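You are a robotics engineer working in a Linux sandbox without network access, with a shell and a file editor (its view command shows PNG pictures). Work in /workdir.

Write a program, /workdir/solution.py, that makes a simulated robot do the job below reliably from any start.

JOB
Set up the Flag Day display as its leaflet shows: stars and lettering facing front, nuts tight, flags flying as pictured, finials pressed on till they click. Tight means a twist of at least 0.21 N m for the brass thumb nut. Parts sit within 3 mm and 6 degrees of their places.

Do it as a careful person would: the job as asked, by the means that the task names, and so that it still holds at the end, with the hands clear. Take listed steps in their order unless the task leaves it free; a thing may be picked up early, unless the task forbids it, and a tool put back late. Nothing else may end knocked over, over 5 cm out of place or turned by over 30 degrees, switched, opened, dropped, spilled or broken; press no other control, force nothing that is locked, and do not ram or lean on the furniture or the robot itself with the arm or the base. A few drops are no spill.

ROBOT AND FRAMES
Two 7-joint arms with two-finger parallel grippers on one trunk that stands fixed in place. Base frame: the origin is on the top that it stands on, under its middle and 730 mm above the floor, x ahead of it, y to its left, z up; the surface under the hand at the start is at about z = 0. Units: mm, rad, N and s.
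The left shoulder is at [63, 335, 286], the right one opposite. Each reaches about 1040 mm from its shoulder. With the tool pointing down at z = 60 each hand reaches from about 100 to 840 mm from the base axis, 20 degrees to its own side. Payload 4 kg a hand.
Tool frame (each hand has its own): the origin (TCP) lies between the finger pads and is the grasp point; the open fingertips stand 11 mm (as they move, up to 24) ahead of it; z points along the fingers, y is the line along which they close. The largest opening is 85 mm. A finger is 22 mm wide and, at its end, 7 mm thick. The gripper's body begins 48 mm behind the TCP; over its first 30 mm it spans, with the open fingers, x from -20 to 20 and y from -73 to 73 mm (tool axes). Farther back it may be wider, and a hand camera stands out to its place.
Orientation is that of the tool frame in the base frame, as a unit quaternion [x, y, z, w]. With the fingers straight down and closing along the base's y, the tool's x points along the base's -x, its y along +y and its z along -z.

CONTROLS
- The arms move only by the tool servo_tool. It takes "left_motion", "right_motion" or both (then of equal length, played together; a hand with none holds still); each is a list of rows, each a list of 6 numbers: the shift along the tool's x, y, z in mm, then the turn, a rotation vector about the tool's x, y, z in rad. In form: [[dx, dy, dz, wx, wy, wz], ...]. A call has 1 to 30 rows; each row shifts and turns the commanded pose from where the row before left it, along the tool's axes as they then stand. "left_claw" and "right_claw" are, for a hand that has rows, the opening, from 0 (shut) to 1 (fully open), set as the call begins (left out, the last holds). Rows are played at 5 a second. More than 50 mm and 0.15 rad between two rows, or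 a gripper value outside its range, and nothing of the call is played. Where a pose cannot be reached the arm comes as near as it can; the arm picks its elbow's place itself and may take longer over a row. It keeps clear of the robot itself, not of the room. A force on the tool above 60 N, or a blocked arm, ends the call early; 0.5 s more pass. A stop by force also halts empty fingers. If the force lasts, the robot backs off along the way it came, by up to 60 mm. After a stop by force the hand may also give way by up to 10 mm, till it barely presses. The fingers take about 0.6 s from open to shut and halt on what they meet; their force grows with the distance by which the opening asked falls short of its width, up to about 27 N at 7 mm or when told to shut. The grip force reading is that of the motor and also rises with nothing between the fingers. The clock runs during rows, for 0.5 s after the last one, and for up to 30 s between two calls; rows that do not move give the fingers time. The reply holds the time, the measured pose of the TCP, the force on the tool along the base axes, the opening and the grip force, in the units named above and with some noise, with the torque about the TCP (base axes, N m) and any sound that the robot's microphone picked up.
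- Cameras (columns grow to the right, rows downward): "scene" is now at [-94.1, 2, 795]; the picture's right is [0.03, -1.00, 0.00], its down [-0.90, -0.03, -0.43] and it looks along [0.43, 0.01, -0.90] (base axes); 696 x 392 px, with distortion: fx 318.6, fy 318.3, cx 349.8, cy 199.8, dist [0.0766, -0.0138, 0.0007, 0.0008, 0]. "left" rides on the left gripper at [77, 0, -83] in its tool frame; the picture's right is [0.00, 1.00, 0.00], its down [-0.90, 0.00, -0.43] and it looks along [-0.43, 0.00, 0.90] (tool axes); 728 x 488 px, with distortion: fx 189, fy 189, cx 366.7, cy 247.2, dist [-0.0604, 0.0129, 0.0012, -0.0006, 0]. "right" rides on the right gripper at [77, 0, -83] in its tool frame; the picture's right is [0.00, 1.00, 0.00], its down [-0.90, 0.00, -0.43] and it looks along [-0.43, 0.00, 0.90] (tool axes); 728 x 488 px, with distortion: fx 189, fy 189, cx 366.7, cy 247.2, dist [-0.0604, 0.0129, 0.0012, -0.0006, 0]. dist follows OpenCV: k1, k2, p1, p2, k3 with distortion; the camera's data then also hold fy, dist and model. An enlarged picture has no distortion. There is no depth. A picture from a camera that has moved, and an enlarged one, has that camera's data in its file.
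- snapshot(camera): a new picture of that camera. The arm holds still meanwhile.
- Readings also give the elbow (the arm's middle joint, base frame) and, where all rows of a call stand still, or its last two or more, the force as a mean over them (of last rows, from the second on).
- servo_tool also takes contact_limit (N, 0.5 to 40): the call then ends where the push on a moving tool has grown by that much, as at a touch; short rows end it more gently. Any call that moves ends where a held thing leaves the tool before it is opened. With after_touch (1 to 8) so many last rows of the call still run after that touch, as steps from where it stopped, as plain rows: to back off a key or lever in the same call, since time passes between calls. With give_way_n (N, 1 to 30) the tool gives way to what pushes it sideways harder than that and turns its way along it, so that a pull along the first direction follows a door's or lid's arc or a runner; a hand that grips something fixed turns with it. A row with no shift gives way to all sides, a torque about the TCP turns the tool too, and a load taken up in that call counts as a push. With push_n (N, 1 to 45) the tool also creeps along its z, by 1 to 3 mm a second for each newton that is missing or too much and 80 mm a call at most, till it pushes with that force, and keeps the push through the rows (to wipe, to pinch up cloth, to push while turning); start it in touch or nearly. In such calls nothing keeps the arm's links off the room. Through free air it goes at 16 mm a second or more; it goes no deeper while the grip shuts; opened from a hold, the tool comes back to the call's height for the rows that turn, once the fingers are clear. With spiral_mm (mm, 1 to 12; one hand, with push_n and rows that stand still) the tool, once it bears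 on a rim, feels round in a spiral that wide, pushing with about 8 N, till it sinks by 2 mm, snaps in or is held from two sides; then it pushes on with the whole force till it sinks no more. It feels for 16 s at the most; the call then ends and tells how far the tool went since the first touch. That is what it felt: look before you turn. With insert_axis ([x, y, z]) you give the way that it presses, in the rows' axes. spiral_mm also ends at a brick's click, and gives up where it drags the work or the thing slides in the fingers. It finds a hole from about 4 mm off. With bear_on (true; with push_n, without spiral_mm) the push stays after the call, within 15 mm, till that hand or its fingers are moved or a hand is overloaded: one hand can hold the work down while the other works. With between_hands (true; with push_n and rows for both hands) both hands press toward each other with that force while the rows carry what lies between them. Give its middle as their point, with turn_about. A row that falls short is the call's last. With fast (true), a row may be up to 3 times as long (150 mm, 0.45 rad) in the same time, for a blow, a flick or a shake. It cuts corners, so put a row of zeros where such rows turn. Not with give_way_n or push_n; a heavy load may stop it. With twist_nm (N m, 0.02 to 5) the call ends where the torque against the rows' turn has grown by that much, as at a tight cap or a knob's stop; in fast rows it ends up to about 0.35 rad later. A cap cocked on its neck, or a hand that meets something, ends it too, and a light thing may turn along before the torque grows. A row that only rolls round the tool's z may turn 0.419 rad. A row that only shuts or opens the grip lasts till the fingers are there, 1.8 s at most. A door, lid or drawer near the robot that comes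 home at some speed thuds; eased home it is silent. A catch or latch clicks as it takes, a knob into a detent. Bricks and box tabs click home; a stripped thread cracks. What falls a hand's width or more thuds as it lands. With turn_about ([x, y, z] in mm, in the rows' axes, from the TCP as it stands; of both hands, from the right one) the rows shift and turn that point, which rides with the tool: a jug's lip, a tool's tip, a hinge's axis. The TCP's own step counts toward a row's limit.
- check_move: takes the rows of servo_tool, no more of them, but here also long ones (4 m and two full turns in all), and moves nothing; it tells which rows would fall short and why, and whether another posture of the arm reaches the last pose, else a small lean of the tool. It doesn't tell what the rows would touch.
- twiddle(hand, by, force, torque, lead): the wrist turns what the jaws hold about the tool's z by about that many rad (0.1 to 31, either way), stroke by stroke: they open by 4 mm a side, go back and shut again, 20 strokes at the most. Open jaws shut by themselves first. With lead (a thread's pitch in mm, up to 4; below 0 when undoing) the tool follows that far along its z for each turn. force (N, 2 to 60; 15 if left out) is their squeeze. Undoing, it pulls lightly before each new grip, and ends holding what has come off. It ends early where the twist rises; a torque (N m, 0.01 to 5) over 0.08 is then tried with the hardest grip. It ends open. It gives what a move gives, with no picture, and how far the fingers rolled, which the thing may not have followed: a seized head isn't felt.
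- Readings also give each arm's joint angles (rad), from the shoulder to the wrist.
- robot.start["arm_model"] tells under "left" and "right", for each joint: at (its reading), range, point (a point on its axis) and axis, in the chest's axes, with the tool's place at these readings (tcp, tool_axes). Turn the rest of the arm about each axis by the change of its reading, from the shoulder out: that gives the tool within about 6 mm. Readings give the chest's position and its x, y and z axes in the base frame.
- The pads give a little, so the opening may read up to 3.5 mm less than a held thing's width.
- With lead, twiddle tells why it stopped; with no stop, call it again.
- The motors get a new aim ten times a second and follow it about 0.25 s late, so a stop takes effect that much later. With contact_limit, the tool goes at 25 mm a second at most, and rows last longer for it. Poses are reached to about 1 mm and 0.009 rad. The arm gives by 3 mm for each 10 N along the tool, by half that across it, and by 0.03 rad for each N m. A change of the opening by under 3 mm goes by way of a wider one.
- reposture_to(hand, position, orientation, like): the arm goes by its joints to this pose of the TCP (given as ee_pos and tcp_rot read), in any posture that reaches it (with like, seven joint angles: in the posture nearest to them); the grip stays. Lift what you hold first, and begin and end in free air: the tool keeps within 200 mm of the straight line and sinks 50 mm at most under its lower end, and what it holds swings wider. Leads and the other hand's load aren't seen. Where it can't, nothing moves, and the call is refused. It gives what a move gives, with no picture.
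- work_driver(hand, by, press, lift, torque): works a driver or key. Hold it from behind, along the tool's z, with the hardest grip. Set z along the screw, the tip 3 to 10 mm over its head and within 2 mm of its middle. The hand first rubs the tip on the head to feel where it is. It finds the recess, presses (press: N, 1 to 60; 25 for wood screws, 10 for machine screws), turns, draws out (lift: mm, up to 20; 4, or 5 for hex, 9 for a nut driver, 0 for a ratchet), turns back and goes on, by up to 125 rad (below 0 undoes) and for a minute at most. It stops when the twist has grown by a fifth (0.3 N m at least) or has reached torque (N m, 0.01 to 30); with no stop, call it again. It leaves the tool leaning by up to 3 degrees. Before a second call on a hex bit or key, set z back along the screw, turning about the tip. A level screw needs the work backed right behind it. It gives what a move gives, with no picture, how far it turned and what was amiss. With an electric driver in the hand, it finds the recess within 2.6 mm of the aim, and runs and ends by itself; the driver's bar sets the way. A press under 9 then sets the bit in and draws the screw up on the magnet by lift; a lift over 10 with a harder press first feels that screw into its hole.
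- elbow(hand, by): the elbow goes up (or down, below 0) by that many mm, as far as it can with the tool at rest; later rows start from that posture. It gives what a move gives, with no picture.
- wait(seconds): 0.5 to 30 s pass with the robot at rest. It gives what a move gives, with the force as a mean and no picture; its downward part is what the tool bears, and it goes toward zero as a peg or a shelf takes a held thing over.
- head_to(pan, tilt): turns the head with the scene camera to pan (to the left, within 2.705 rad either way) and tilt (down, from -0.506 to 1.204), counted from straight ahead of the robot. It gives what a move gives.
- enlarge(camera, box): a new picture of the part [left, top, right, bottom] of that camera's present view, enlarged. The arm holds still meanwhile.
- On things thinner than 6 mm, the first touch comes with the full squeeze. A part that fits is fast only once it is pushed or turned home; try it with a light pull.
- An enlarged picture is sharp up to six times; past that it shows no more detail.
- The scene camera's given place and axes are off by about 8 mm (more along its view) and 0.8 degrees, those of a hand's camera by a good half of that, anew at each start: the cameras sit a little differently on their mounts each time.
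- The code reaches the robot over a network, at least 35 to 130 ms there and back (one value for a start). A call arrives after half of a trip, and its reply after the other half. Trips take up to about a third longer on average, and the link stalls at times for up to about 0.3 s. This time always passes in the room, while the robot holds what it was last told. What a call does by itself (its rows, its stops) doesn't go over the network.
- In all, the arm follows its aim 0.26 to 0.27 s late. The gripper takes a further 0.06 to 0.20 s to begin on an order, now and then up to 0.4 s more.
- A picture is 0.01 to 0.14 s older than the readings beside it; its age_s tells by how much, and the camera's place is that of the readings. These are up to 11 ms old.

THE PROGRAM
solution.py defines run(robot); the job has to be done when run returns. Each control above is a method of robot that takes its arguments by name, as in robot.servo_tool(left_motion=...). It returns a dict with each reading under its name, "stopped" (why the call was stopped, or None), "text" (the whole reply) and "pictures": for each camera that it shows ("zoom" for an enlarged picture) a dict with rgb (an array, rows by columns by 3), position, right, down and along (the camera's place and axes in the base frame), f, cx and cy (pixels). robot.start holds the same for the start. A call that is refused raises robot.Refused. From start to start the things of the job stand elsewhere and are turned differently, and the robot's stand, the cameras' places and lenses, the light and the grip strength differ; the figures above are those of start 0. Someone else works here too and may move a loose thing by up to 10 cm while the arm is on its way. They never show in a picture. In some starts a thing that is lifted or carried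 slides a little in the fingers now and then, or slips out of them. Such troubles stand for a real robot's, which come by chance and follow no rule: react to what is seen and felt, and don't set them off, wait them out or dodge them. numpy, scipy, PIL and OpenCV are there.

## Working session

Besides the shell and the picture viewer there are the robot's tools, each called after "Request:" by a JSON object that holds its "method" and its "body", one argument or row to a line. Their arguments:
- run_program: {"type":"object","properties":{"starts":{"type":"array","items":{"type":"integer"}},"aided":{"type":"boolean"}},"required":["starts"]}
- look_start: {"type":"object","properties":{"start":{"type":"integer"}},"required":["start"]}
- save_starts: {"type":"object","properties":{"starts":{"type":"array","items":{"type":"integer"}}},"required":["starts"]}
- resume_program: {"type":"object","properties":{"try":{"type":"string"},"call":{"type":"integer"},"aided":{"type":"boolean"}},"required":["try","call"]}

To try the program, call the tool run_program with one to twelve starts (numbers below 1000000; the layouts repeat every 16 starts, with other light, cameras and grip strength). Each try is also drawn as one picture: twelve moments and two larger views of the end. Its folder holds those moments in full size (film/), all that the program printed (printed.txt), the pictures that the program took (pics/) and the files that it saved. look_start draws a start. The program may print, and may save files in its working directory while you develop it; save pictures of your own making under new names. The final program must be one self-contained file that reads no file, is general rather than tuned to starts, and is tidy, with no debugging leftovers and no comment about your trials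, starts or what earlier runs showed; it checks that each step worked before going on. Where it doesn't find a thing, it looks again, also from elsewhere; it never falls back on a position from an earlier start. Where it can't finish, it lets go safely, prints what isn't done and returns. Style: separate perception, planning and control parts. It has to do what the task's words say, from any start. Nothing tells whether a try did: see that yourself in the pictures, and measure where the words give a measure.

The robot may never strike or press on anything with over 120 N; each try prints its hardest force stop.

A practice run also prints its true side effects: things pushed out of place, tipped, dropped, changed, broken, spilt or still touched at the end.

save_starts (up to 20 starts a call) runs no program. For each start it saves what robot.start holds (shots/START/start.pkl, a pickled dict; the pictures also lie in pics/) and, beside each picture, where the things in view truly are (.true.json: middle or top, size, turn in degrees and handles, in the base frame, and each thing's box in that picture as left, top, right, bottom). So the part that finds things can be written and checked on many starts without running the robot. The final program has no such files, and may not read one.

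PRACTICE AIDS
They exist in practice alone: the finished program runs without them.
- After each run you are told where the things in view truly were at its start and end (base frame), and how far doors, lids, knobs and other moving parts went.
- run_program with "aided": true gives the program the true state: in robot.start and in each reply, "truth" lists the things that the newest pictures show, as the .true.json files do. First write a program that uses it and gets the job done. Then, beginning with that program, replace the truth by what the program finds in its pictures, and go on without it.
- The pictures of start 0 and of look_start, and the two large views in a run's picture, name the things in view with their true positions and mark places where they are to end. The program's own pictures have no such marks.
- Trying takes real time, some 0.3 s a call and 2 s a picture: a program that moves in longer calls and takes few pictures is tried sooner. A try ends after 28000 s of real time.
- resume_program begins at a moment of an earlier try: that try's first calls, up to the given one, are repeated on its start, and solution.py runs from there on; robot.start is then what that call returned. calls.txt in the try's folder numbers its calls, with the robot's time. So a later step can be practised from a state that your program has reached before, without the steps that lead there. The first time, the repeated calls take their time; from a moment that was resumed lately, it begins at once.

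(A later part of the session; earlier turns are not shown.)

```bash
cd /workdir && ls && wc -l src/*.py dev/tail.py && cat dev/build.sh && cat dev/tail.py
```

```text
__pycache__
dev
pics
runs
shots
solution.py
src
start0
  299 src/a_models.py
  430 src/b_perception.py
  396 src/c_planning.py
  173 src/d_control.py
  266 src/e_job.py
   77 dev/tail.py
 1641 total
#!/bin/bash
# build.sh [state.pkl [experiment.py]]
cd /workdir; cat src/[a-e]_*.py dev/tail.py > solution.py
[ -n "$1" ] && echo "RESUME = '/workdir/runs/$1'" >> solution.py
[ -n "$2" ] && cat dev/$2 >> solution.py
python3 -m py_compile solution.py && echo built


# ---------------- development only ----------------
import os as _os, pickle as _pickle, time as _time, traceback as _tb, sys as _sys
_LOG = open('log.txt', 'w', buffering=1); _N = [0, 0]; _T0 = _time.time()
def _f(a):
    if isinstance(a, Fit): return 'fit[sup %.2f n %d v %s mr %s sd %s]' % (a.support, a.count, np.round(a.values[:3], 2), np.round(a.values[3:6] * 1e3, 1), np.round(a.spread[:3], 2))
    if isinstance(a, np.ndarray) and a.shape == (4, 4): return '<%.2f %.2f %.2f | %.2f %.2f %.2f>' % (*a[:3, 3], *(Rotation.from_matrix(a[:3, :3]).as_euler('xyz') / DEG))
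    if isinstance(a, np.ndarray): return str(np.round(a, 2).tolist())
    if isinstance(a, (float, np.floating)): return '%.2f' % a
    return str(a)
def trace(*a, show=None):
    tag = ''
    if show:
        v, shape, pose = show; im = v.rgb.copy()
        pts, n, h = visible_edges(shape, inverse(v.pose) @ pose, v)
        for u, hh in zip(v.project(carry(pose, pts)), h): cv2.circle(im, (int(u[0] * 16), int(u[1] * 16)), 12, (255, 255, 0) if hh else (0, 255, 0), -1, cv2.LINE_AA, 4)
        _N[1] += 1; tag = ' @o%03d' % _N[1]; cv2.imwrite('o%03d.jpg' % _N[1], im[:, :, ::-1], [1, 90])
    _LOG.write('* ' + ' '.join(_f(x) for x in a) + tag + '\n')
_SHAPES = {s.name: s for s in [FOOT, PLINTH, ARCH, NUT, FINIAL, LEAFLET, PLAQUE, *FLAGS.values()]}
def _state(job):
    steps = [job.foot] + [s for st in job.stages for s in st]; T = job.room.things()
    ix = lambda t: T.index(t) if t in T else None
    return dict(things=[(t.shape.name, t.pose, t.certainty) for t in T], steps={s.name: ix(s.thing) for s in steps},
                room={k: [ix(t) for t in getattr(job.room, k)] for k in ('leaflets', 'loose', 'mounted')},
                stands=[(b.pose, b.half) for b in job.room.stands], limit=job.room.right_limit, hand=job.hand.side, wood=job.head.camera.wood,
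                hands={s: (h.stated_mount, h.mount, h.calibrated, h.camera.wood, h.load and h.load.name, h.in_hand) for s, h in job.hands.items()},
                readings={k: v for k, v in job.link.readings.items() if k != 'pictures'}, start=job.link.robot.first)
def checkpoint(job, step=None, **extra):
    _pickle.dump((_state(job), step and step.name, extra), open('state_%d.pkl' % _N[0], 'wb')); _LOG.write('# checkpoint %d\n' % _N[0])
def _restore(robot, path):
    S, stepname, extra = _pickle.load(open(path, 'rb')); now = robot.start; robot.start = robot.first = S['start']
    job = Job(robot); job.link.readings.update(S['readings']); job.link.readings.update({k: v for k, v in now.items() if k != 'pictures'})
    T = [Thing(_SHAPES[n], p, c) for n, p, c in S['things']]; job.room.foot = T[0]
    for k, v in S['room'].items(): setattr(job.room, k, [T[i] for i in v])
    steps = {s.name: s for s in [job.foot] + [s for st in job.stages for s in st]}
    for n, i in S['steps'].items(): steps[n].thing = None if i is None else T[i]
    job.room.stands = [Box(*b) for b in S['stands']]; job.room.right_limit = S['limit']; job.hand = job.hands[S['hand']]; job.head.camera.wood = S['wood']
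    for s, (sm, m, c, w, l, ih) in S['hands'].items():
        h = job.hands[s]; h.stated_mount, h.mount, h.calibrated, h.camera.wood, h.load, h.in_hand = sm, m, c, w, l and _SHAPES[l], ih
    return job, steps.get(stepname), extra
class _Spy:
    def __init__(s, r): s.r, s.start, s.first, s.Refused = r, r.start, r.start, r.Refused
    def __getattr__(s, name):
        def call(**k):
            side = k.get('hand') or ('left' if 'left_motion' in k else 'right'); rows = k.get(side + '_motion')
            a = {x: (round(y, 2) if isinstance(y, float) else y) for x, y in k.items() if 'motion' not in x and x not in ('position', 'orientation', 'like', 'hand')}
            try: r = getattr(s.r, name)(**k)
            except s.Refused as e: _LOG.write('REFUSED %s %s %s\n' % (name, k, e)); raise
            _N[0] += 1; line = '%d %s %s' % (_N[0], name[:5], a or '')
            if rows: line += ' %dr%s' % (len(rows), _f(np.sum(rows, axis=0)[:3]))
            if side + '_ee_pos' in r and name not in ('head_to',):
                line += ' %s t%.0f p%s F%s w%s' % (side[0], r['clock'], r[side + '_ee_pos'], r[side + '_force'], r[side + '_gripper_width'])
                if 'like' in k: line += ' dq%.2f' % np.abs(np.array(k['like']) - r[side + '_joint angles']).max()
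                known = tuple(x + ':' for x in r)
                line += ' ' + ' | '.join(l for l in r['text'].split('\n') if l.strip() and not l.startswith(known))
                line += ''.join(' %s=%s' % (x, r[x]) for x in r if r[x] is not None and x not in ('text', 'pictures', 'clock', 'truth') and not x.startswith(('left_', 'right_', 'chest', 'head ')))
            _LOG.write(line.replace('np.float64', '') + '\n'); return r
        return call
_look = Hand.look
def _keep(self, *a, **k):
    v = _look(self, *a, **k); trace('view', _N[0])
    _pickle.dump(dict(png=cv2.imencode('.png', v.rgb)[1], pose=v.pose, f=v.f, centre=v.centre, wood=v.wood, tool=v.tool, opening=self.opening, in_hand=self.in_hand,
                      screens=[(type(b).__name__, b.pose, b.half) for b in v.screens]), open('v%d.pkl' % _N[0], 'wb')); return v
Hand.look = _keep
_run = run
def run(robot):
    spy = _Spy(robot)
    try:
        if RESUME:
            _N[0] = int(RESUME.split('_')[-1][:-4]); job, step, extra = _restore(spy, RESUME)
            experiment(job, step, **extra)
        else: _run(spy)
    except Exception: _LOG.write(_tb.format_exc()); print(_tb.format_exc()[-600:])
    _LOG.write('END real %.0f s\n' % (_time.time() - _T0))
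def experiment(job, step, **extra): job.do_all()
RESUME = None
```

```bash
cd /workdir && cat src/a_models.py
```

```text
"""Sets up the Flag Day display in the order of its leaflet.

Parts of this file: geometry, models of the kit, perception, planning, control, the job.
Lengths are in mm and angles in rad; a pose is a 4 x 4 matrix, in the base frame unless said otherwise.
"""
from dataclasses import dataclass, field
from itertools import product

import cv2
import numpy as np
from scipy.optimize import linear_sum_assignment
from scipy.spatial.transform import Rotation

# ======================================================================================
# Geometry
# ======================================================================================

X, Y, Z = np.eye(3)
DEG = np.pi / 180


def frame(position=(0, 0, 0), rotation=np.eye(3)):
    pose = np.eye(4)
    pose[:3, :3], pose[:3, 3] = rotation, position
    return pose


def shift(x=0.0, y=0.0, z=0.0):
    return frame((x, y, z))


def turn(vector):
    return frame(rotation=cv2.Rodrigues(np.asarray(vector, float))[0])


def nudge(twist):
    """The pose for three shifts and a rotation vector."""
    return shift(*twist[:3]) @ turn(twist[3:6])


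def inverse(pose):
    return frame(-pose[:3, :3].T @ pose[:3, 3], pose[:3, :3].T)


def carry(pose, points):
    return np.asarray(points, float) @ pose[:3, :3].T + pose[:3, 3]


def carry_each(poses, points):
    """The points as each of the poses carries them: an array of poses by points by 3."""
    return points @ poses[:, :3, :3].transpose(0, 2, 1) + poses[:, None, :3, 3]


def rotation_vector(pose):
    return Rotation.from_matrix(pose[:3, :3]).as_rotvec()


def angle_between(a, b):
    return np.linalg.norm(rotation_vector(inverse(a) @ b))


def distance(a, b):
    return np.linalg.norm(a[:3, 3] - b[:3, 3])


def blend(a, b, share):
    """The pose at that share of the straight way from a to b."""
    rotation = (a @ turn(share * rotation_vector(inverse(a) @ b)))[:3, :3]
    return frame(a[:3, 3] + share * (b[:3, 3] - a[:3, 3]), rotation)


def from_axes(position, axes):
    left, _, right = np.linalg.svd(np.transpose(axes))
    return frame(position, left @ right)


def on_table(x, y, yaw=0.0):
    return shift(x, y) @ turn(yaw * Z)


def heading(pose):
    return np.arctan2(pose[1, 0], pose[0, 0])


def unit(vector):
    return vector / (np.linalg.norm(vector, axis=-1, keepdims=True) + 1e-12)


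@dataclass(eq=False)
class Box:
    pose: np.ndarray
    half: np.ndarray

    @staticmethod
    def spanning(xs, ys, zs):
        ends = np.array([xs, ys, zs], float)
        return Box(frame(ends.mean(axis=1)), np.abs(ends[:, 1] - ends[:, 0]) / 2)

    @staticmethod
    def along(start, end, radius):
        """The box around a link."""
        axis = unit(end - start)
        side = unit(np.cross(axis, (0.01, 1.0, 0.0)))
        pose = from_axes((start + end) / 2, (side, np.cross(axis, side), axis))
        return Box(pose, radius + Z * np.linalg.norm(end - start) / 2)

    def moved(self, pose):
        return type(self)(pose @ self.pose, self.half)

    def corners(self):
        return carry(self.pose, np.array(list(product((-1, 1), repeat=3))) * self.half)

    def gaps(self, points):
        """How far the points lie outside the box; below zero inside it."""
        return signed_length(np.abs(carry(inverse(self.pose), points)) - self.half)

    def hides(self, eye, points):
        """Which of the points lie behind the box, seen from the eye."""
        back = inverse(self.pose)
        start = carry(back, eye)
        ray = carry(back, points) - start + 1e-9
        a, b = (-self.half - start) / ray, (self.half - start) / ray
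        enter, leave = np.minimum(a, b).max(axis=1), np.maximum(a, b).min(axis=1)
        return (enter < leave) & (leave > 0) & (enter < 0.995)


class Drum(Box):
    """The cylinder about y that fits into the box."""

    def gaps(self, points):
        local = carry(inverse(self.pose), points)
        beyond = np.stack([np.hypot(local[..., 0], local[..., 2]), np.abs(local[..., 1])], axis=-1) - self.half[:2]
        return signed_length(beyond)


def signed_length(beyond):
    return np.linalg.norm(np.maximum(beyond, 0), axis=-1) + np.minimum(beyond.max(axis=-1), 0)


def ring(radius, z=0.0, count=36):
    angle = np.linspace(0, 2 * np.pi, count, endpoint=False)
    return np.c_[radius * np.cos(angle), radius * np.sin(angle), np.full(count, z)]


def lathe(*profile, count=36):
    """The points of a convex body of revolution, from (z, radius) pairs."""
    return np.vstack([ring(radius, z, count) for z, radius in profile])


def block(xs, ys, zs):
    return Box.spanning(xs, ys, zs).corners()


def balls(radius, xs, ys, zs):
    return np.array([(*centre, radius) for centre in product(xs, ys, zs)], float)


# ======================================================================================
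# Models of the kit, the room and the hand
# A part's origin is the middle of its underside; x runs to the display's right, y to its back.
# ======================================================================================

FOOT_TOP, PLINTH_HEIGHT, EAR_HEIGHT, DOME_RADIUS = 17.7, 12.0, 14.0, 64.0
STUD_X, STUD_Y, STUD_TOP, STUD_HOLE = 98.0, 12.0, 54.0, 3.65
SLOT_Y, SLOT_HALF, SLOT_DEPTH = -40.0, (50.6, 3.3), 12.0
PLAQUE_HEIGHT, HOLDER_FLOOR, HOLDER_TOP = 42.0, 5.0, 21.0
NUT_HEIGHT, FINIAL_HEIGHT, FINIAL_SOCKET = 14.0, 34.0, 10.0
STAFF_RADIUS, SOCKET_RADIUS, SOCKET_DEPTH, RACK_FLOOR, RACK_TOP = 4.0, 4.2, 30.0, 10.0, 36.0
STAFF_LENGTH = {"white": 180.0, "blue": 165.0, "red": 150.0}
BANNER_LENGTH, BANNER_HEIGHT, BANNER_DROP = 74.0, 48.0, 16.0
LEAFLET_HALF, LEAFLET_SLANT, LEAFLET_LEAN = 210.0, 297.0, 25 * DEG

# The arch's sockets in the leaflet's order: staff colour, lean to the right, y. Banners fly to the side they lean to.
SOCKETS = [("white", 0.0, 15.0), ("blue", 22 * DEG, 0.0), ("blue", -22 * DEG, 0.0),
           ("red", 44 * DEG, -15.0), ("red", -44 * DEG, -15.0)]


def socket_mouth(lean, y):
    """A socket's mouth in the arch's frame, with z out of the socket and x the way its banner flies."""
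    return shift(y=y) @ turn(lean * Y) @ shift(z=DOME_RADIUS) @ turn((np.pi if lean < 0 else 0.0) * Z)


@dataclass(eq=False)
class Shape:
    """What a kind of thing looks like and how much room it takes, in its own frame."""
    name: str
    colour: str
    pieces: list                                    # convex point sets that make up its outline
    boxes: list                                     # its bulk as an obstacle
    balls: np.ndarray = None                        # its bulk when carried
    holes: list = field(default_factory=list)       # rims of dark holes, anticlockwise seen from outside
    rests: list = field(default_factory=lambda: [np.eye(4)])   # the ways it can lie on the table
    period: float = 2 * np.pi                       # the turn about z after which its outline repeats


def foot_shape():
    dx, dy = SLOT_HALF
    slot = np.array([(x, SLOT_Y + y, FOOT_TOP) for x, y in ((-dx, -dy), (dx, -dy), (dx, dy), (-dx, dy))])
    studs = [Box.spanning((x - 3, x + 3), (STUD_Y - 3, STUD_Y + 3), (FOOT_TOP, STUD_TOP)) for x in (-STUD_X, STUD_X)]
    body = Box.spanning((-125, 125), (-55, 55), (0, FOOT_TOP))
    return Shape("foot", "iron", [body.corners()], [body] + studs, holes=[slot], period=np.pi)


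def stud_holes(z):
    return [ring(STUD_HOLE, z) + (x, 0, 0) for x in (-STUD_X, STUD_X)]


def plinth_shape():
    body = Box.spanning((-116, 116), (-29, 29), (0, PLINTH_HEIGHT))
    return Shape("plinth", "red", [body.corners()], [body], balls(7, np.linspace(-110, 110, 15), (-23, 0, 23), [7]),
                 stud_holes(PLINTH_HEIGHT), period=np.pi)


def arch_shape():
    angle = np.linspace(0, np.pi, 41)
    dome = np.array([(DOME_RADIUS * np.cos(a), y, DOME_RADIUS * np.sin(a)) for a in angle for y in (-27, 27)])
    ears = Box.spanning((-112, 112), (-18, 18), (0, EAR_HEIGHT))
    drum = Drum(np.eye(4), np.array([DOME_RADIUS, 27, DOME_RADIUS]))
    sockets = [carry(socket_mouth(lean, y), ring(SOCKET_RADIUS, -1.8)) for _, lean, y in SOCKETS]
    bulk = np.vstack([balls(8, np.linspace(-105, 105, 15), (-11, 11), [8]), balls(14, (-48, -16, 16, 48), (-14, 14), [15]),
                      balls(24, (-20, 20), [0], [38])])
    return Shape("arch", "blue", [dome, ears.corners()], [ears, drum], bulk, stud_holes(EAR_HEIGHT) + sockets,
                 period=np.pi)


def nut_shape():
    wheel = carry(turn(15 * DEG * Z), lathe((5, 14), (NUT_HEIGHT, 14), count=12))
    return Shape("nut", "gold", [wheel], [Box.spanning((-12, 12), (-12, 12), (0, NUT_HEIGHT))],
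                 balls(7, (-6, 6), (-6, 6), [7]), period=30 * DEG)


def plaque_shape(hidden=0.0):
    body = Box.spanning((-50, 50), (-3, 3), (hidden, PLAQUE_HEIGHT))
    return Shape("plaque", "white", [body.corners()], [body], balls(4, np.linspace(-46, 46, 9), [0], (4, 21, 38)),
                 rests=[shift(z=HOLDER_FLOOR)], period=np.pi)


def flag_shape(colour):
    top, r = STAFF_LENGTH[colour], STAFF_RADIUS
    staff = lathe((0, r - 1), (1, r), (top - 1, r), (top, r - 1))
    low, high = top - BANNER_DROP - BANNER_HEIGHT, top - BANNER_DROP
    boxes = [Box.spanning((-r, r), (-r, r), (0, top)), Box.spanning((r, r + BANNER_LENGTH), (-1, 1), (low, high))]
    bulk = np.vstack([balls(r, [0], [0], np.linspace(r, top - r, 16)),
                      balls(4, np.linspace(12, BANNER_LENGTH, 6), [0], np.linspace(low + 4, high - 4, 4))])
    return Shape(colour + " flag", colour, [staff], boxes, bulk, rests=[shift(z=RACK_FLOOR)])


def finial_shape():
    pieces = [lathe((0, 7.5), (13.5, 7.5), (15, 5.5)),
              lathe((16, 5.5), (18, 7.3), (20, 8.0), (23, 7.4), (27, 5.4), (31, 3.1), (FINIAL_HEIGHT, 1.0))]
    return Shape("finial", "gold", pieces, [Box.spanning((-7, 7), (-7, 7), (0, FINIAL_HEIGHT))],
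                 balls(7, [0], [0], (7, 17, 27)), period=0.0)


def leaflet_shape():
    sheet = Box.spanning((-LEAFLET_HALF, LEAFLET_HALF), (0, 3), (0, LEAFLET_SLANT)).moved(turn(-LEAFLET_LEAN * X))
    prop = Box.spanning((-LEAFLET_HALF, LEAFLET_HALF), (70, 190), (0, 150))
    return Shape("leaflet", "white", [sheet.corners()], [sheet, prop])


FOOT, PLINTH, ARCH, NUT, FINIAL, LEAFLET = (make() for make in (foot_shape, plinth_shape, arch_shape, nut_shape,
                                                                finial_shape, leaflet_shape))
PLAQUE, PLAQUE_IN_HOLDER = plaque_shape(), plaque_shape(HOLDER_TOP - HOLDER_FLOOR)
FLAGS = {colour: flag_shape(colour) for colour in STAFF_LENGTH}

TOOL_DOWN = turn(np.pi * Y)
FULL_OPENING, WRIST_BACK = 85.0, 309.0
TRUNK = [Box.spanning((-50, 50), (-50, 50), (0, 45)), Box.spanning((-110, 92), (-27, 27), (60, 112)),
         Box.spanning((-18, 18), (-18, 18), (0, 720)).moved(shift(-8, 0, 110) @ turn(-16 * DEG * Y)),
         Box.spanning((-220, -50), (-70, 70), (740, 900))]


def fingertip(opening):
    """How far the fingertips stand ahead of the TCP."""
    return np.interp(opening, (0, 15, 29, 45, 59, 72, 85), (24.3, 24.4, 23.7, 21.8, 19.0, 15.5, 11.0))


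def hand_balls(opening):
    """The bulk of the gripper with its cameras, in the tool frame."""
    tip, y = fingertip(opening), opening / 2

    def pair(radius, xs, side, zs):
        return balls(radius, xs, (-side, side), zs)

    return np.vstack([pair(3.5, (-7.5, 0, 7.5), y + 3.5, [tip - 3.5]), pair(6, (-5, 5), y + 6, (tip - 11, tip - 21, tip - 31)),
                      pair(9, (-4, 4), y + 19, [tip - 48]), pair(9, (-9, 9), y + 4, [tip - 50]),
                      pair(13, [0], 31 + 0.65 * y, [tip - 65]), pair(14, [0], 45 + y / 3, [-68]), pair(21, [0], 14, [-69]),
                      pair(17, [-42], 10, (-93, -114)), pair(25, [81], 8, [-101]), pair(27, [55], 26, [-160]),
                      balls(41, [0], [0], (-108, -140))])


def hand_boxes(opening):
    """What the hand hides from its own camera, in the tool frame."""
    tip, y = fingertip(opening), opening / 2
    boxes = [Box.spanning((-21, 21), (-45, 45), (-85, -48))]
    for side in (-1, 1):
        boxes.append(Box.spanning((-12, 12), (side * (y + 0.3), side * (y + 13)), (tip - 40, tip + 0.7)))
        boxes.append(Box.spanning((-19, 19), (side * (y + 0.3), side * (y + 40)), (-80, tip - 33)))
    return boxes
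```

```bash
cd /workdir && cat src/b_perception.py
```

```text
# ======================================================================================
# Perception
# ======================================================================================

def ramp(value, off, on):
    return np.clip((value - off) / (on - off), 0, 1)


# Colour classes, from the logarithms of red/green, blue/green and brightness relative to the table's wood.
COLOURS = {
    "gold": lambda r, b, light: ramp(b, -0.33, -0.55) * ramp(r, 0.7, 0.5),
    "red": lambda r, b, light: ramp(r, 0.35, 0.65),
    "blue": lambda r, b, light: ramp(b, 0.4, 0.6) * ramp(r, 0.2, 0.05) * ramp(light, 0.1, -0.2),
    "iron": lambda r, b, light: ramp(b, 0.05, 0.18) * ramp(b, 0.6, 0.45) * ramp(np.abs(r + 0.15), 0.35, 0.2)
    * ramp(light, -0.2, -0.45),
    "white": lambda r, b, light: ramp(b - r, 0.06, 0.2) * ramp(b, 0.5, 0.38) * ramp(light, -0.7, -0.45)
    * ramp(r, -0.45, -0.3),
}


class View:
    """A picture as a pinhole camera sees it, with that camera's pose."""

    def __init__(self, picture, pose):
        self.rgb, self.pose = np.ascontiguousarray(picture["rgb"]), pose
        self.f, self.centre = picture["f"], np.array([picture["cx"], picture["cy"]])
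        if "dist" in picture:
            lens = np.array([[self.f, 0, picture["cx"]], [0, picture["fy"], picture["cy"]], [0, 0, 1]])
            flat = np.array([[self.f, 0, picture["cx"]], [0, self.f, picture["cy"]], [0, 0, 1]])
            self.rgb = cv2.undistort(self.rgb, lens, np.asarray(picture["dist"], float), None, flat)
        self.size = np.array(self.rgb.shape[1::-1])
        self.smooth = cv2.GaussianBlur(self.rgb.astype(np.float32), (0, 0), 0.8)
        self.wood = None        # the table's colour in this camera
        self.tool = None        # the tool's pose, for a hand camera
        self.screens = []       # boxes that hide what lies behind them
        self._classes = {}

    @property
    def eye(self):
        return self.pose[:3, 3]

    def pinhole(self, local):
        return local[..., :2] / np.maximum(local[..., 2:], 1.0) * self.f + self.centre

    def project(self, points):
        return self.pinhole(carry(inverse(self.pose), points))

    def depth(self, points):
        return carry(inverse(self.pose), points)[..., 2]

    def ground(self, pixel, z):
        """The point at height z that the pixel shows."""
        ray = self.pose[:3, :3] @ np.append((np.asarray(pixel) - self.centre) / self.f, 1.0)
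        return self.eye + ray * (z - self.eye[2]) / min(ray[2], -1e-3)

    def within(self, pixels, border=3):
        return ((pixels >= border) & (pixels < self.size - 1 - border)).all(axis=-1)

    def shows(self, points):
        shown = self.within(self.project(points)) & (self.depth(points) > 10)
        for box in self.screens:
            shown &= ~box.hides(self.eye, points)
        return shown

    def tints(self):
        logs = np.log((self.smooth + 3) / (self.wood + 3)).astype(np.float32)
        return logs[..., 0] - logs[..., 1], logs[..., 2] - logs[..., 1], logs[..., 1]

    def likeness(self, colour):
        if colour not in self._classes:
            self._classes[colour] = COLOURS[colour](*self.tints()).astype(np.float32)
        return self._classes[colour]

    def evidence(self, colour):
        """+1 where a pixel has the colour, -1 where it has not, 0 where the view is blocked."""
        signed = 2 * self.likeness(colour) - 1
        for box in self.screens:
            if self.depth(box.corners()).min() > 5:
                paint(signed, [self.project(box.corners())], 0.0)
        return signed


def sample(image, pixels):
    pixels = np.asarray(pixels, np.float32)
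    grid = pixels.reshape(-1, pixels.shape[-2], 2)
    values = cv2.remap(image, grid, None, cv2.INTER_LINEAR, borderMode=cv2.BORDER_CONSTANT)
    return values.reshape(pixels.shape[:-1] + image.shape[2:])


def paint(image, pixel_sets, value):
    for pixels in pixel_sets:
        hull = cv2.convexHull(np.clip(pixels * 8, -3e5, 3e5).round().astype(np.int32))
        cv2.fillConvexPoly(image, hull, value, shift=3)
    return image


def wood_colour(view):
    """The table's colour: the median of the wood-like pixels in front of the robot."""
    points = np.array(list(product(range(120, 560, 8), range(-350, 350, 8), [0])), float)
    colours = sample(view.smooth, view.project(points[view.shows(points)])) + 1
    red, blue = np.log(colours[:, 0] / colours[:, 1]), np.log(colours[:, 2] / colours[:, 1])
    warmth = np.where((colours[:, 1] > 45) & (red < 0.6), red - blue, 0.0)
    typical = np.percentile(warmth, 75)
    return np.median(colours[np.abs(warmth - typical) < 0.08], axis=0)


# ---- Fitting a shape's edges to pictures ----

def walk(corners, pixels, spacing):
    """Points and directions along a closed polygon, about that many pixels apart."""
    lengths = np.minimum(np.linalg.norm(np.roll(pixels, -1, axis=0) - pixels, axis=1), 1500.0)
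    ends = np.cumsum(lengths)
    marks = np.linspace(0, ends[-1], max(20, int(ends[-1] / spacing)), endpoint=False) + 0.01 * ends[-1]
    marks %= ends[-1] + 1e-9
    side = np.minimum(np.searchsorted(ends, marks), len(ends) - 1)
    steps = (np.roll(corners, -1, axis=0) - corners)[side]
    share = 1 - (ends[side] - marks) / (lengths[side] + 1e-9)
    return corners[side] + steps * np.clip(share, 0, 1)[:, None], unit(steps)


def visible_edges(shape, local, view):
    """Points of the outline and of the holes' rims in the shape's frame, their outward directions in the picture,
    and which of them belong to holes. local is the shape's pose in the camera's frame."""
    def pixels_of(points):
        return view.pinhole(carry(local, points))

    def trace(loop, spacing):
        points, along = walk(loop, pixels_of(loop), spacing)
        tangent = unit(pixels_of(points + 0.05 * along) - pixels_of(points))
        winding = np.sign(cv2.contourArea(pixels_of(loop).astype(np.float32), oriented=True))
        return points, winding * np.c_[tangent[:, 1], -tangent[:, 0]]

    loops = [piece[cv2.convexHull(pixels_of(piece).astype(np.float32), returnPoints=False).ravel()]
             for piece in shape.pieces]
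    cover = paint(np.zeros(view.size[::-1], np.uint8), [pixels_of(loop) for loop in loops], 255)
    found = []
    for loop in loops:
        points, normals = trace(loop, 5.0)
        outer = sample(cover, pixels_of(points) + 2.5 * normals) < 60
        found.append((points[outer], normals[outer], np.zeros(outer.sum(), bool)))
    eye = inverse(local)[:3, 3]
    for rim in shape.holes:
        facing = unit(np.cross(rim[1] - rim[0], rim[2] - rim[1])) @ unit(eye - rim[0])
        if facing > 0.6:
            points, normals = trace(rim, 4.0)
            found.append((points, normals, np.ones(len(points), bool)))
    points, normals, is_hole = (np.concatenate(column) for column in zip(*found))
    shown = view.shows(carry(view.pose @ local, points))
    return points[shown], normals[shown], is_hole[shown]


def find_edges(view, colour, pixels, normals, is_hole, reach, fringe):
    """For each pixel, how far along its normal the picture's edge lies, and whether there is one.
    Colours are judged fringe pixels to either side of the edge, since shiny things mirror their background near it."""
    offsets = np.arange(-reach - 3, reach + 3.01, 0.5)
    line = pixels[:, None] + offsets[None, :, None] * normals[:, None]
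    across = np.c_[-normals[:, 1], normals[:, 0]][:, None]
    profile = sum(sample(view.smooth, line + k * across) for k in (-1.2, 0, 1.2)) / 3
    inside, outside = (sample(view.likeness(colour), line[:, 6:-6] + k * normals[:, None]) for k in (-fringe, fringe))
    change = profile[:, 4:] - profile[:, :-4]
    slope = np.where(is_hole[:, None], np.maximum(change.sum(axis=2), 0) / np.sqrt(3), np.linalg.norm(change, axis=2))
    middle = slope[:, 4:-4]
    peak = (middle >= slope[:, 3:-5]) & (middle >= slope[:, 5:-3]) & (middle > 4)
    fitting = np.where(is_hole[:, None], 1 / (1 + profile[:, :-12].mean(axis=2) / 15), (0.1 + inside) * (1.15 - outside))
    score = peak * np.sqrt(middle) * fitting * np.exp(-0.5 * (offsets[6:-6] / (0.8 * reach)) ** 2)
    rows, best = np.arange(len(pixels)), score.argmax(axis=1)
    before, at, after = (slope[rows, best + 4 + k] for k in (-2, 0, 2))
    fine = np.clip(0.5 * (before - after) / np.minimum(before - 2 * at + after, -1e-6), -0.5, 0.5)
    return offsets[6:-6][best] + fine, (score[rows, best] > 0) & (is_hole | (inside[rows, best] > 0.2))


@dataclass(eq=False)
class Fit:
    values: np.ndarray      # the fitted parameters
    spread: np.ndarray      # their standard errors
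    support: float          # the share of the visible edge that the pictures confirm
    count: int              # the number of confirmed edge points
    pose: np.ndarray = None

    def holds(self, support=0.6):
        return self.support >= support and self.count >= 15


def align(shape, views, local_pose, sigma, reach):
    """Finds the parameters for which the shape's edges meet those of the pictures.
    local_pose(values, view) is the shape's pose in the camera's frame; sigma is each parameter's prior spread, and
    reach is how many mm the edges may be off at first."""
    sigma = np.asarray(sigma, float)
    free = np.flatnonzero(sigma)
    values, normal = np.zeros(len(sigma)), np.eye(len(free))
    errors, total = np.zeros(0), 0
    for share in (1.0, 1.0, 0.5, 0.25, 0.0, 0.0, 0.0):
        matches, total = [], 0
        for view in views:
            local = local_pose(values, view)
            points, normals, is_hole = visible_edges(shape, local, view)
            total += len(points)
            if len(points):
                placed = carry(local, points)
                pixels = view.pinhole(placed)
                per_mm = view.f / np.median(placed[:, 2])
                span = int(np.clip(max(share * reach, 0.7) * per_mm, 3, 70))
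                offset, good = find_edges(view, shape.colour, pixels, normals, is_hole, span, max(3.0, 0.9 * per_mm))
                matches.append((view, points[good], (pixels + offset[:, None] * normals)[good], normals[good], span))
        if sum(len(match[1]) for match in matches) < 8:
            return Fit(values, sigma, 0.0, 0)

        def misses(trial):
            return np.concatenate([((view.pinhole(carry(local_pose(trial, view), points)) - goal) * normals).sum(axis=1)
                                   for view, points, goal, normals, _ in matches])

        scale = np.concatenate([np.full(len(match[1]), match[4] / 6) for match in matches])
        errors = misses(values)
        slopes = np.array([(misses(values + 1e-4 * sigma * (np.arange(len(sigma)) == k)) - errors) / 1e-4 for k in free]).T
        for loosen in (4, 2, 1, 1, 1):
            weights = 1 / (1 + (errors / (loosen * scale)) ** 2) / (2 * scale) ** 2
            normal = slopes.T @ (slopes * weights[:, None]) + np.eye(len(free))
            step = -np.linalg.solve(normal, slopes.T @ (weights * errors) + values[free] / sigma[free])
            values[free] += step * sigma[free]
            errors = errors + slopes @ step
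    spread = sigma.copy()
    spread[free] *= np.sqrt(np.diag(np.linalg.inv(normal)))
    count = int((np.abs(errors) < 3 * scale).sum())
    return Fit(values, spread, count / max(total, 1), count)


def fit_pose(shape, views, guess, axes, sigma, reach):
    """Refines a pose by shifts along and turns about the given axes."""
    rest = inverse(axes) @ guess
    fit = align(shape, views, lambda values, view: inverse(view.pose) @ axes @ nudge(values) @ rest, sigma, reach)
    fit.pose = axes @ nudge(fit.values) @ rest
    return fit


def fit_on_table(shape, views, guess, reach):
    spin = 0.3 if shape.period or guess[2, 2] < 0.9 else 0.0
    return fit_pose(shape, views, guess, frame(guess[:3, 3]), (30, 30, 0, 0, 0, spin), reach)


def fit_mount(views, mount, foot):
    """The camera's true place on the hand and the foot's pose, from pictures of the foot taken from several sides."""
    def local_pose(values, view):
        return inverse(view.tool @ mount @ nudge(values[6:])) @ foot @ nudge(values)

    fit = align(FOOT, views, local_pose, (30, 30, 0, 0, 0, 0.2, 10, 10, 10, 0.03, 0.03, 0.03), 14)
    fit.pose = foot @ nudge(fit.values)
    return fit, mount @ nudge(fit.values[6:])


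# ---- Finding things whose place is not known ----

def match_outline(view, signed, shape, pose):
    """Slides the shape's outline over the evidence near that pose.
    Returns the best pose, how many pixels it explains, and how well it is filled and set off from its surroundings."""
    centre = np.vstack(shape.pieces).mean(axis=0)
    for _ in range(2):
        outlines = [view.project(carry(pose, piece)) for piece in shape.pieces]
        low, high = np.vstack(outlines).min(axis=0), np.vstack(outlines).max(axis=0)
        zoom, rim, slack = 72 / (high - low).max(), 6, 34
        size = np.ceil((high - low) * zoom).astype(int) + 2 * rim + 1
        body = paint(np.zeros(size[::-1], np.float32), [(points - low) * zoom + rim for points in outlines], 1.0)
        halo = cv2.dilate(body, np.ones((2 * rim + 1,) * 2)) - cv2.dilate(body, np.ones((5, 5)))
        warp = np.c_[zoom * np.eye(2), rim + slack - zoom * low]
        patch = cv2.warpAffine(signed, warp, tuple(int(n) for n in size + 2 * slack))
        filled, around = (cv2.matchTemplate(patch, kernel / max(kernel.sum(), 1), cv2.TM_CCORR) for kernel in (body, halo))
        row, column = np.unravel_index((filled - 0.5 * around).argmax(), filled.shape)
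        middle = carry(pose, centre)
        moved = view.ground(view.project(middle) + (np.array([column, row]) - slack) / zoom, middle[2])
        pose = shift(*(moved - middle)) @ pose
    return pose, filled[row, column] * body.sum() / zoom ** 2, filled[row, column], -around[row, column]


def find_on_table(view, shapes, allowed=lambda point: True):
    """All things of these shapes, which share a colour, that the view shows lying on the table: (shape, fit) pairs."""
    signed, found = view.evidence(shapes[0].colour), []
    if shapes[0].colour == "white":
        signed = cv2.morphologyEx(signed, cv2.MORPH_CLOSE, np.ones((5, 5)))
    for _ in range(2):
        count, labels, stats, centres = cv2.connectedComponentsWithStats((signed > 0.2).astype(np.uint8))
        known = len(found)
        for blob in sorted(range(1, count), key=lambda k: -stats[k, cv2.CC_STAT_AREA])[:25]:
            trials = []
            for shape in shapes:
                trials += [(shape, *match_outline(view, signed, shape, pose))
                           for pose in guesses_for(view, shape, centres[blob], stats[blob, cv2.CC_STAT_AREA], allowed)]
            trials = [trial for trial in trials if trial[3] > 0.25 and trial[4] > 0.25]
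            for shape, pose, *_ in sorted(trials, key=lambda trial: -trial[2] * (1 + trial[4]))[:2]:
                fit = fit_on_table(shape, [view], pose, 8 if shape.period else 3)
                if fit.holds(0.5):
                    found.append((shape, fit))
                    paint(signed, [view.project(carry(fit.pose, 1.1 * piece)) for piece in shape.pieces], -0.3)
                    break
        if len(found) == known:
            break
    return found


def guesses_for(view, shape, pixel, area, allowed):
    """Poses of the shape that would give a blob of about that area at that pixel."""
    points = np.vstack(shape.pieces)
    for rest in shape.rests:
        middle = carry(rest, points.mean(axis=0))
        spot = view.ground(pixel, middle[2])
        if area < 12 or not allowed(spot):
            continue
        period = shape.period if rest[2, 2] > 0.9 else 2 * np.pi
        for yaw in np.arange(0, period + 1e-3 * (period == 0), 12 * DEG):
            pose = on_table(spot[0], spot[1], yaw) @ shift(-middle[0], -middle[1]) @ rest
            if view.depth(carry(pose, points)).min() > 20:
                full = cv2.contourArea(cv2.convexHull(view.project(carry(pose, points)).astype(np.float32)))
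                if 0.3 < area / max(full, 1) < 3:
                    yield pose


def vote(views, colour, inside, outside, xs, ys):
    """For each shift (x, y) of two point sets, how well the first has the colour and the second has not."""
    grid = np.stack(np.meshgrid(xs, ys, [0.0], indexing="ij"), axis=-1)[:, :, 0]
    score = np.zeros(grid.shape[:2])
    for view in views:
        signed = view.evidence(colour)
        for points, sign in ((inside, 1), (outside, -1)):
            for point in points:
                score += sign * sample(signed, view.project(grid + point)) / len(points)
    return score / (2 * len(views))


def find_leaflets(view):
    """The poses of the leaflets that lean at the back of the table."""
    lean, found = turn(-LEAFLET_LEAN * X), []
    along, up = np.linspace(-0.95, 0.95, 10) * LEAFLET_HALF, np.linspace(10, 90, 5)
    inside, outside = ([(x, 0, gap) for x in along] + [(side * (LEAFLET_HALF - gap), 0, z) for side in (-1, 1) for z in up]
                       for gap in (6, -9))
    xs, ys, yaws = np.arange(300, 760, 5.0), np.arange(-600, 1100, 8.0), np.arange(-114, -65, 3) * DEG
    scores = np.array([vote([view], "white", carry(turn(yaw * Z) @ lean, inside), carry(turn(yaw * Z) @ lean, outside), xs, ys)
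                       for yaw in yaws])
    while scores.max() > 0.45:
        k, i, j = np.unravel_index(scores.argmax(), scores.shape)
        found.append(on_table(xs[i], ys[j], yaws[k]))
        scores[:, :, np.abs(ys - ys[j]) < 2 * LEAFLET_HALF] = 0
    return found


def find_staffs(views, colour, xs, ys):
    """The poses of the upright staffs of that colour within the given ranges, the likeliest first."""
    shape, found = FLAGS[colour], []
    heights = np.linspace(RACK_TOP + 5, RACK_FLOOR + STAFF_LENGTH[colour] - 5, 14)
    bare = heights[heights < RACK_FLOOR + STAFF_LENGTH[colour] - BANNER_DROP - BANNER_HEIGHT]
    scores = 0
    for view in views:
        beside = 11 * unit(np.cross(Z, (xs.mean(), ys.mean(), 0) - view.eye))
        flanks = [z * Z + side * beside for z in bare for side in (-1, 1)]
        scores = scores + vote([view], colour, [z * Z for z in heights], flanks, xs, ys) / len(views)
    for _ in range(5):
        i, j = np.unravel_index(scores.argmax(), scores.shape)
        if scores[i, j] < 0.3:
            break
        fit = fit_racked(shape, views, on_table(xs[i], ys[j], -np.pi / 2) @ shape.rests[0], 7)
        if fit.holds(0.4) and all(distance(fit.pose, other.pose) > 25 for other in found):
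            found.append(fit)
        scores[np.hypot(xs[:, None] - xs[i], ys[None] - ys[j]) < 25] = 0
    return sorted(found, key=lambda fit: -fit.count)


def fit_racked(shape, views, guess, reach):
    """A staff that stands in the rack, where it can lean a little."""
    return fit_pose(shape, views, guess, frame(carry(guess, (0, 0, 90))), (15, 15, 0, 0.03, 0.03, 0), reach)


# ---- Which way round things are ----

def brightness_at(views, points):
    """The median brightness at the points, in the views that show them; None if none does."""
    values = [sample(view.smooth, view.project(points))[view.shows(points)].mean(axis=1) for view in views]
    values = np.concatenate(values)
    return np.median(values) if len(values) else None


def face_by_holes(shape, views, pose):
    """The pose or its half turn, whichever puts the shape's holes on dark spots; None if that is not clear."""
    spots = np.array([rim.mean(axis=0) for rim in shape.holes])
    spots = spots[np.abs(spots[:, 1]) > 5]
    options = [pose, pose @ turn(np.pi * Z)]
    light = [brightness_at(views, carry(option, spots)) for option in options]
    if None in light or min(light) > 0.65 * max(light):
        return None
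    return options[int(np.argmin(light))]


def face_by_lettering(views, pose):
    """The plaque's pose or its half turn, whichever has the lettering on the front; None if no face is in sight."""
    face = np.array(list(product(np.linspace(-45, 45, 60), [-3.0], np.linspace(24, 38, 12))))
    options = [pose, pose @ turn(np.pi * Z)]
    sights = [(-option[:3, 1] @ unit(view.eye - option[:3, 3]), k, view) for k, option in enumerate(options)
              for view in views if view.shows(carry(option, face)).mean() > 0.6]
    facing, k, view = max(sights, key=lambda sight: sight[0], default=(0, 0, None))
    if facing < 0.2:
        return None
    points = carry(options[k], face)
    light = sample(view.tints()[2], view.project(points))[view.shows(points)]
    inked = np.percentile(light, 85) - np.percentile(light, 10) > 0.15
    return options[k if inked else 1 - k]


def banner_stripes(shape):
    """Points on the middle lines of a banner's stripes beside and below its canton, and +1 for red, -1 for white."""
    top = STAFF_LENGTH[shape.colour] - BANNER_DROP
    share, stripe = (grid.ravel() for grid in np.meshgrid(np.linspace(0.04, 0.97, 24), np.arange(13)))
    keep = (share > 0.45) | (stripe > 6)
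    share, stripe = share[keep], stripe[keep]
    wave = 1.1 * np.sin(3 * np.pi * share + 0.35)
    points = np.c_[STAFF_RADIUS + share * BANNER_LENGTH, wave, top - (stripe + 0.5) * BANNER_HEIGHT / 13]
    return points, 1.0 - 2 * (stripe % 2)


def find_banner(shape, views, staff, span):
    """Turns the staff's pose about its axis, by up to span, till the banner's stripes meet those in the pictures.
    Returns that pose and how well they agree, from 0 to 1."""
    points, sign = banner_stripes(shape)
    angles, slides = np.arange(-span, span, 0.5 * DEG), np.arange(-2.0, 2.1, 0.5)
    poses = [staff @ turn(angle * Z) for angle in angles]
    agreement = np.zeros(len(angles))
    for view in views:
        redness = view.tints()[0]
        placed = np.array([[carry(pose, points + slide * Z) for slide in slides] for pose in poses])
        seen = sample(redness, view.project(placed))
        seen -= seen.mean(axis=-1, keepdims=True)
        agreement = np.maximum(agreement, (unit(seen) @ unit(sign - sign.mean())).max(axis=1))
    return poses[int(agreement.argmax())], agreement.max()
```

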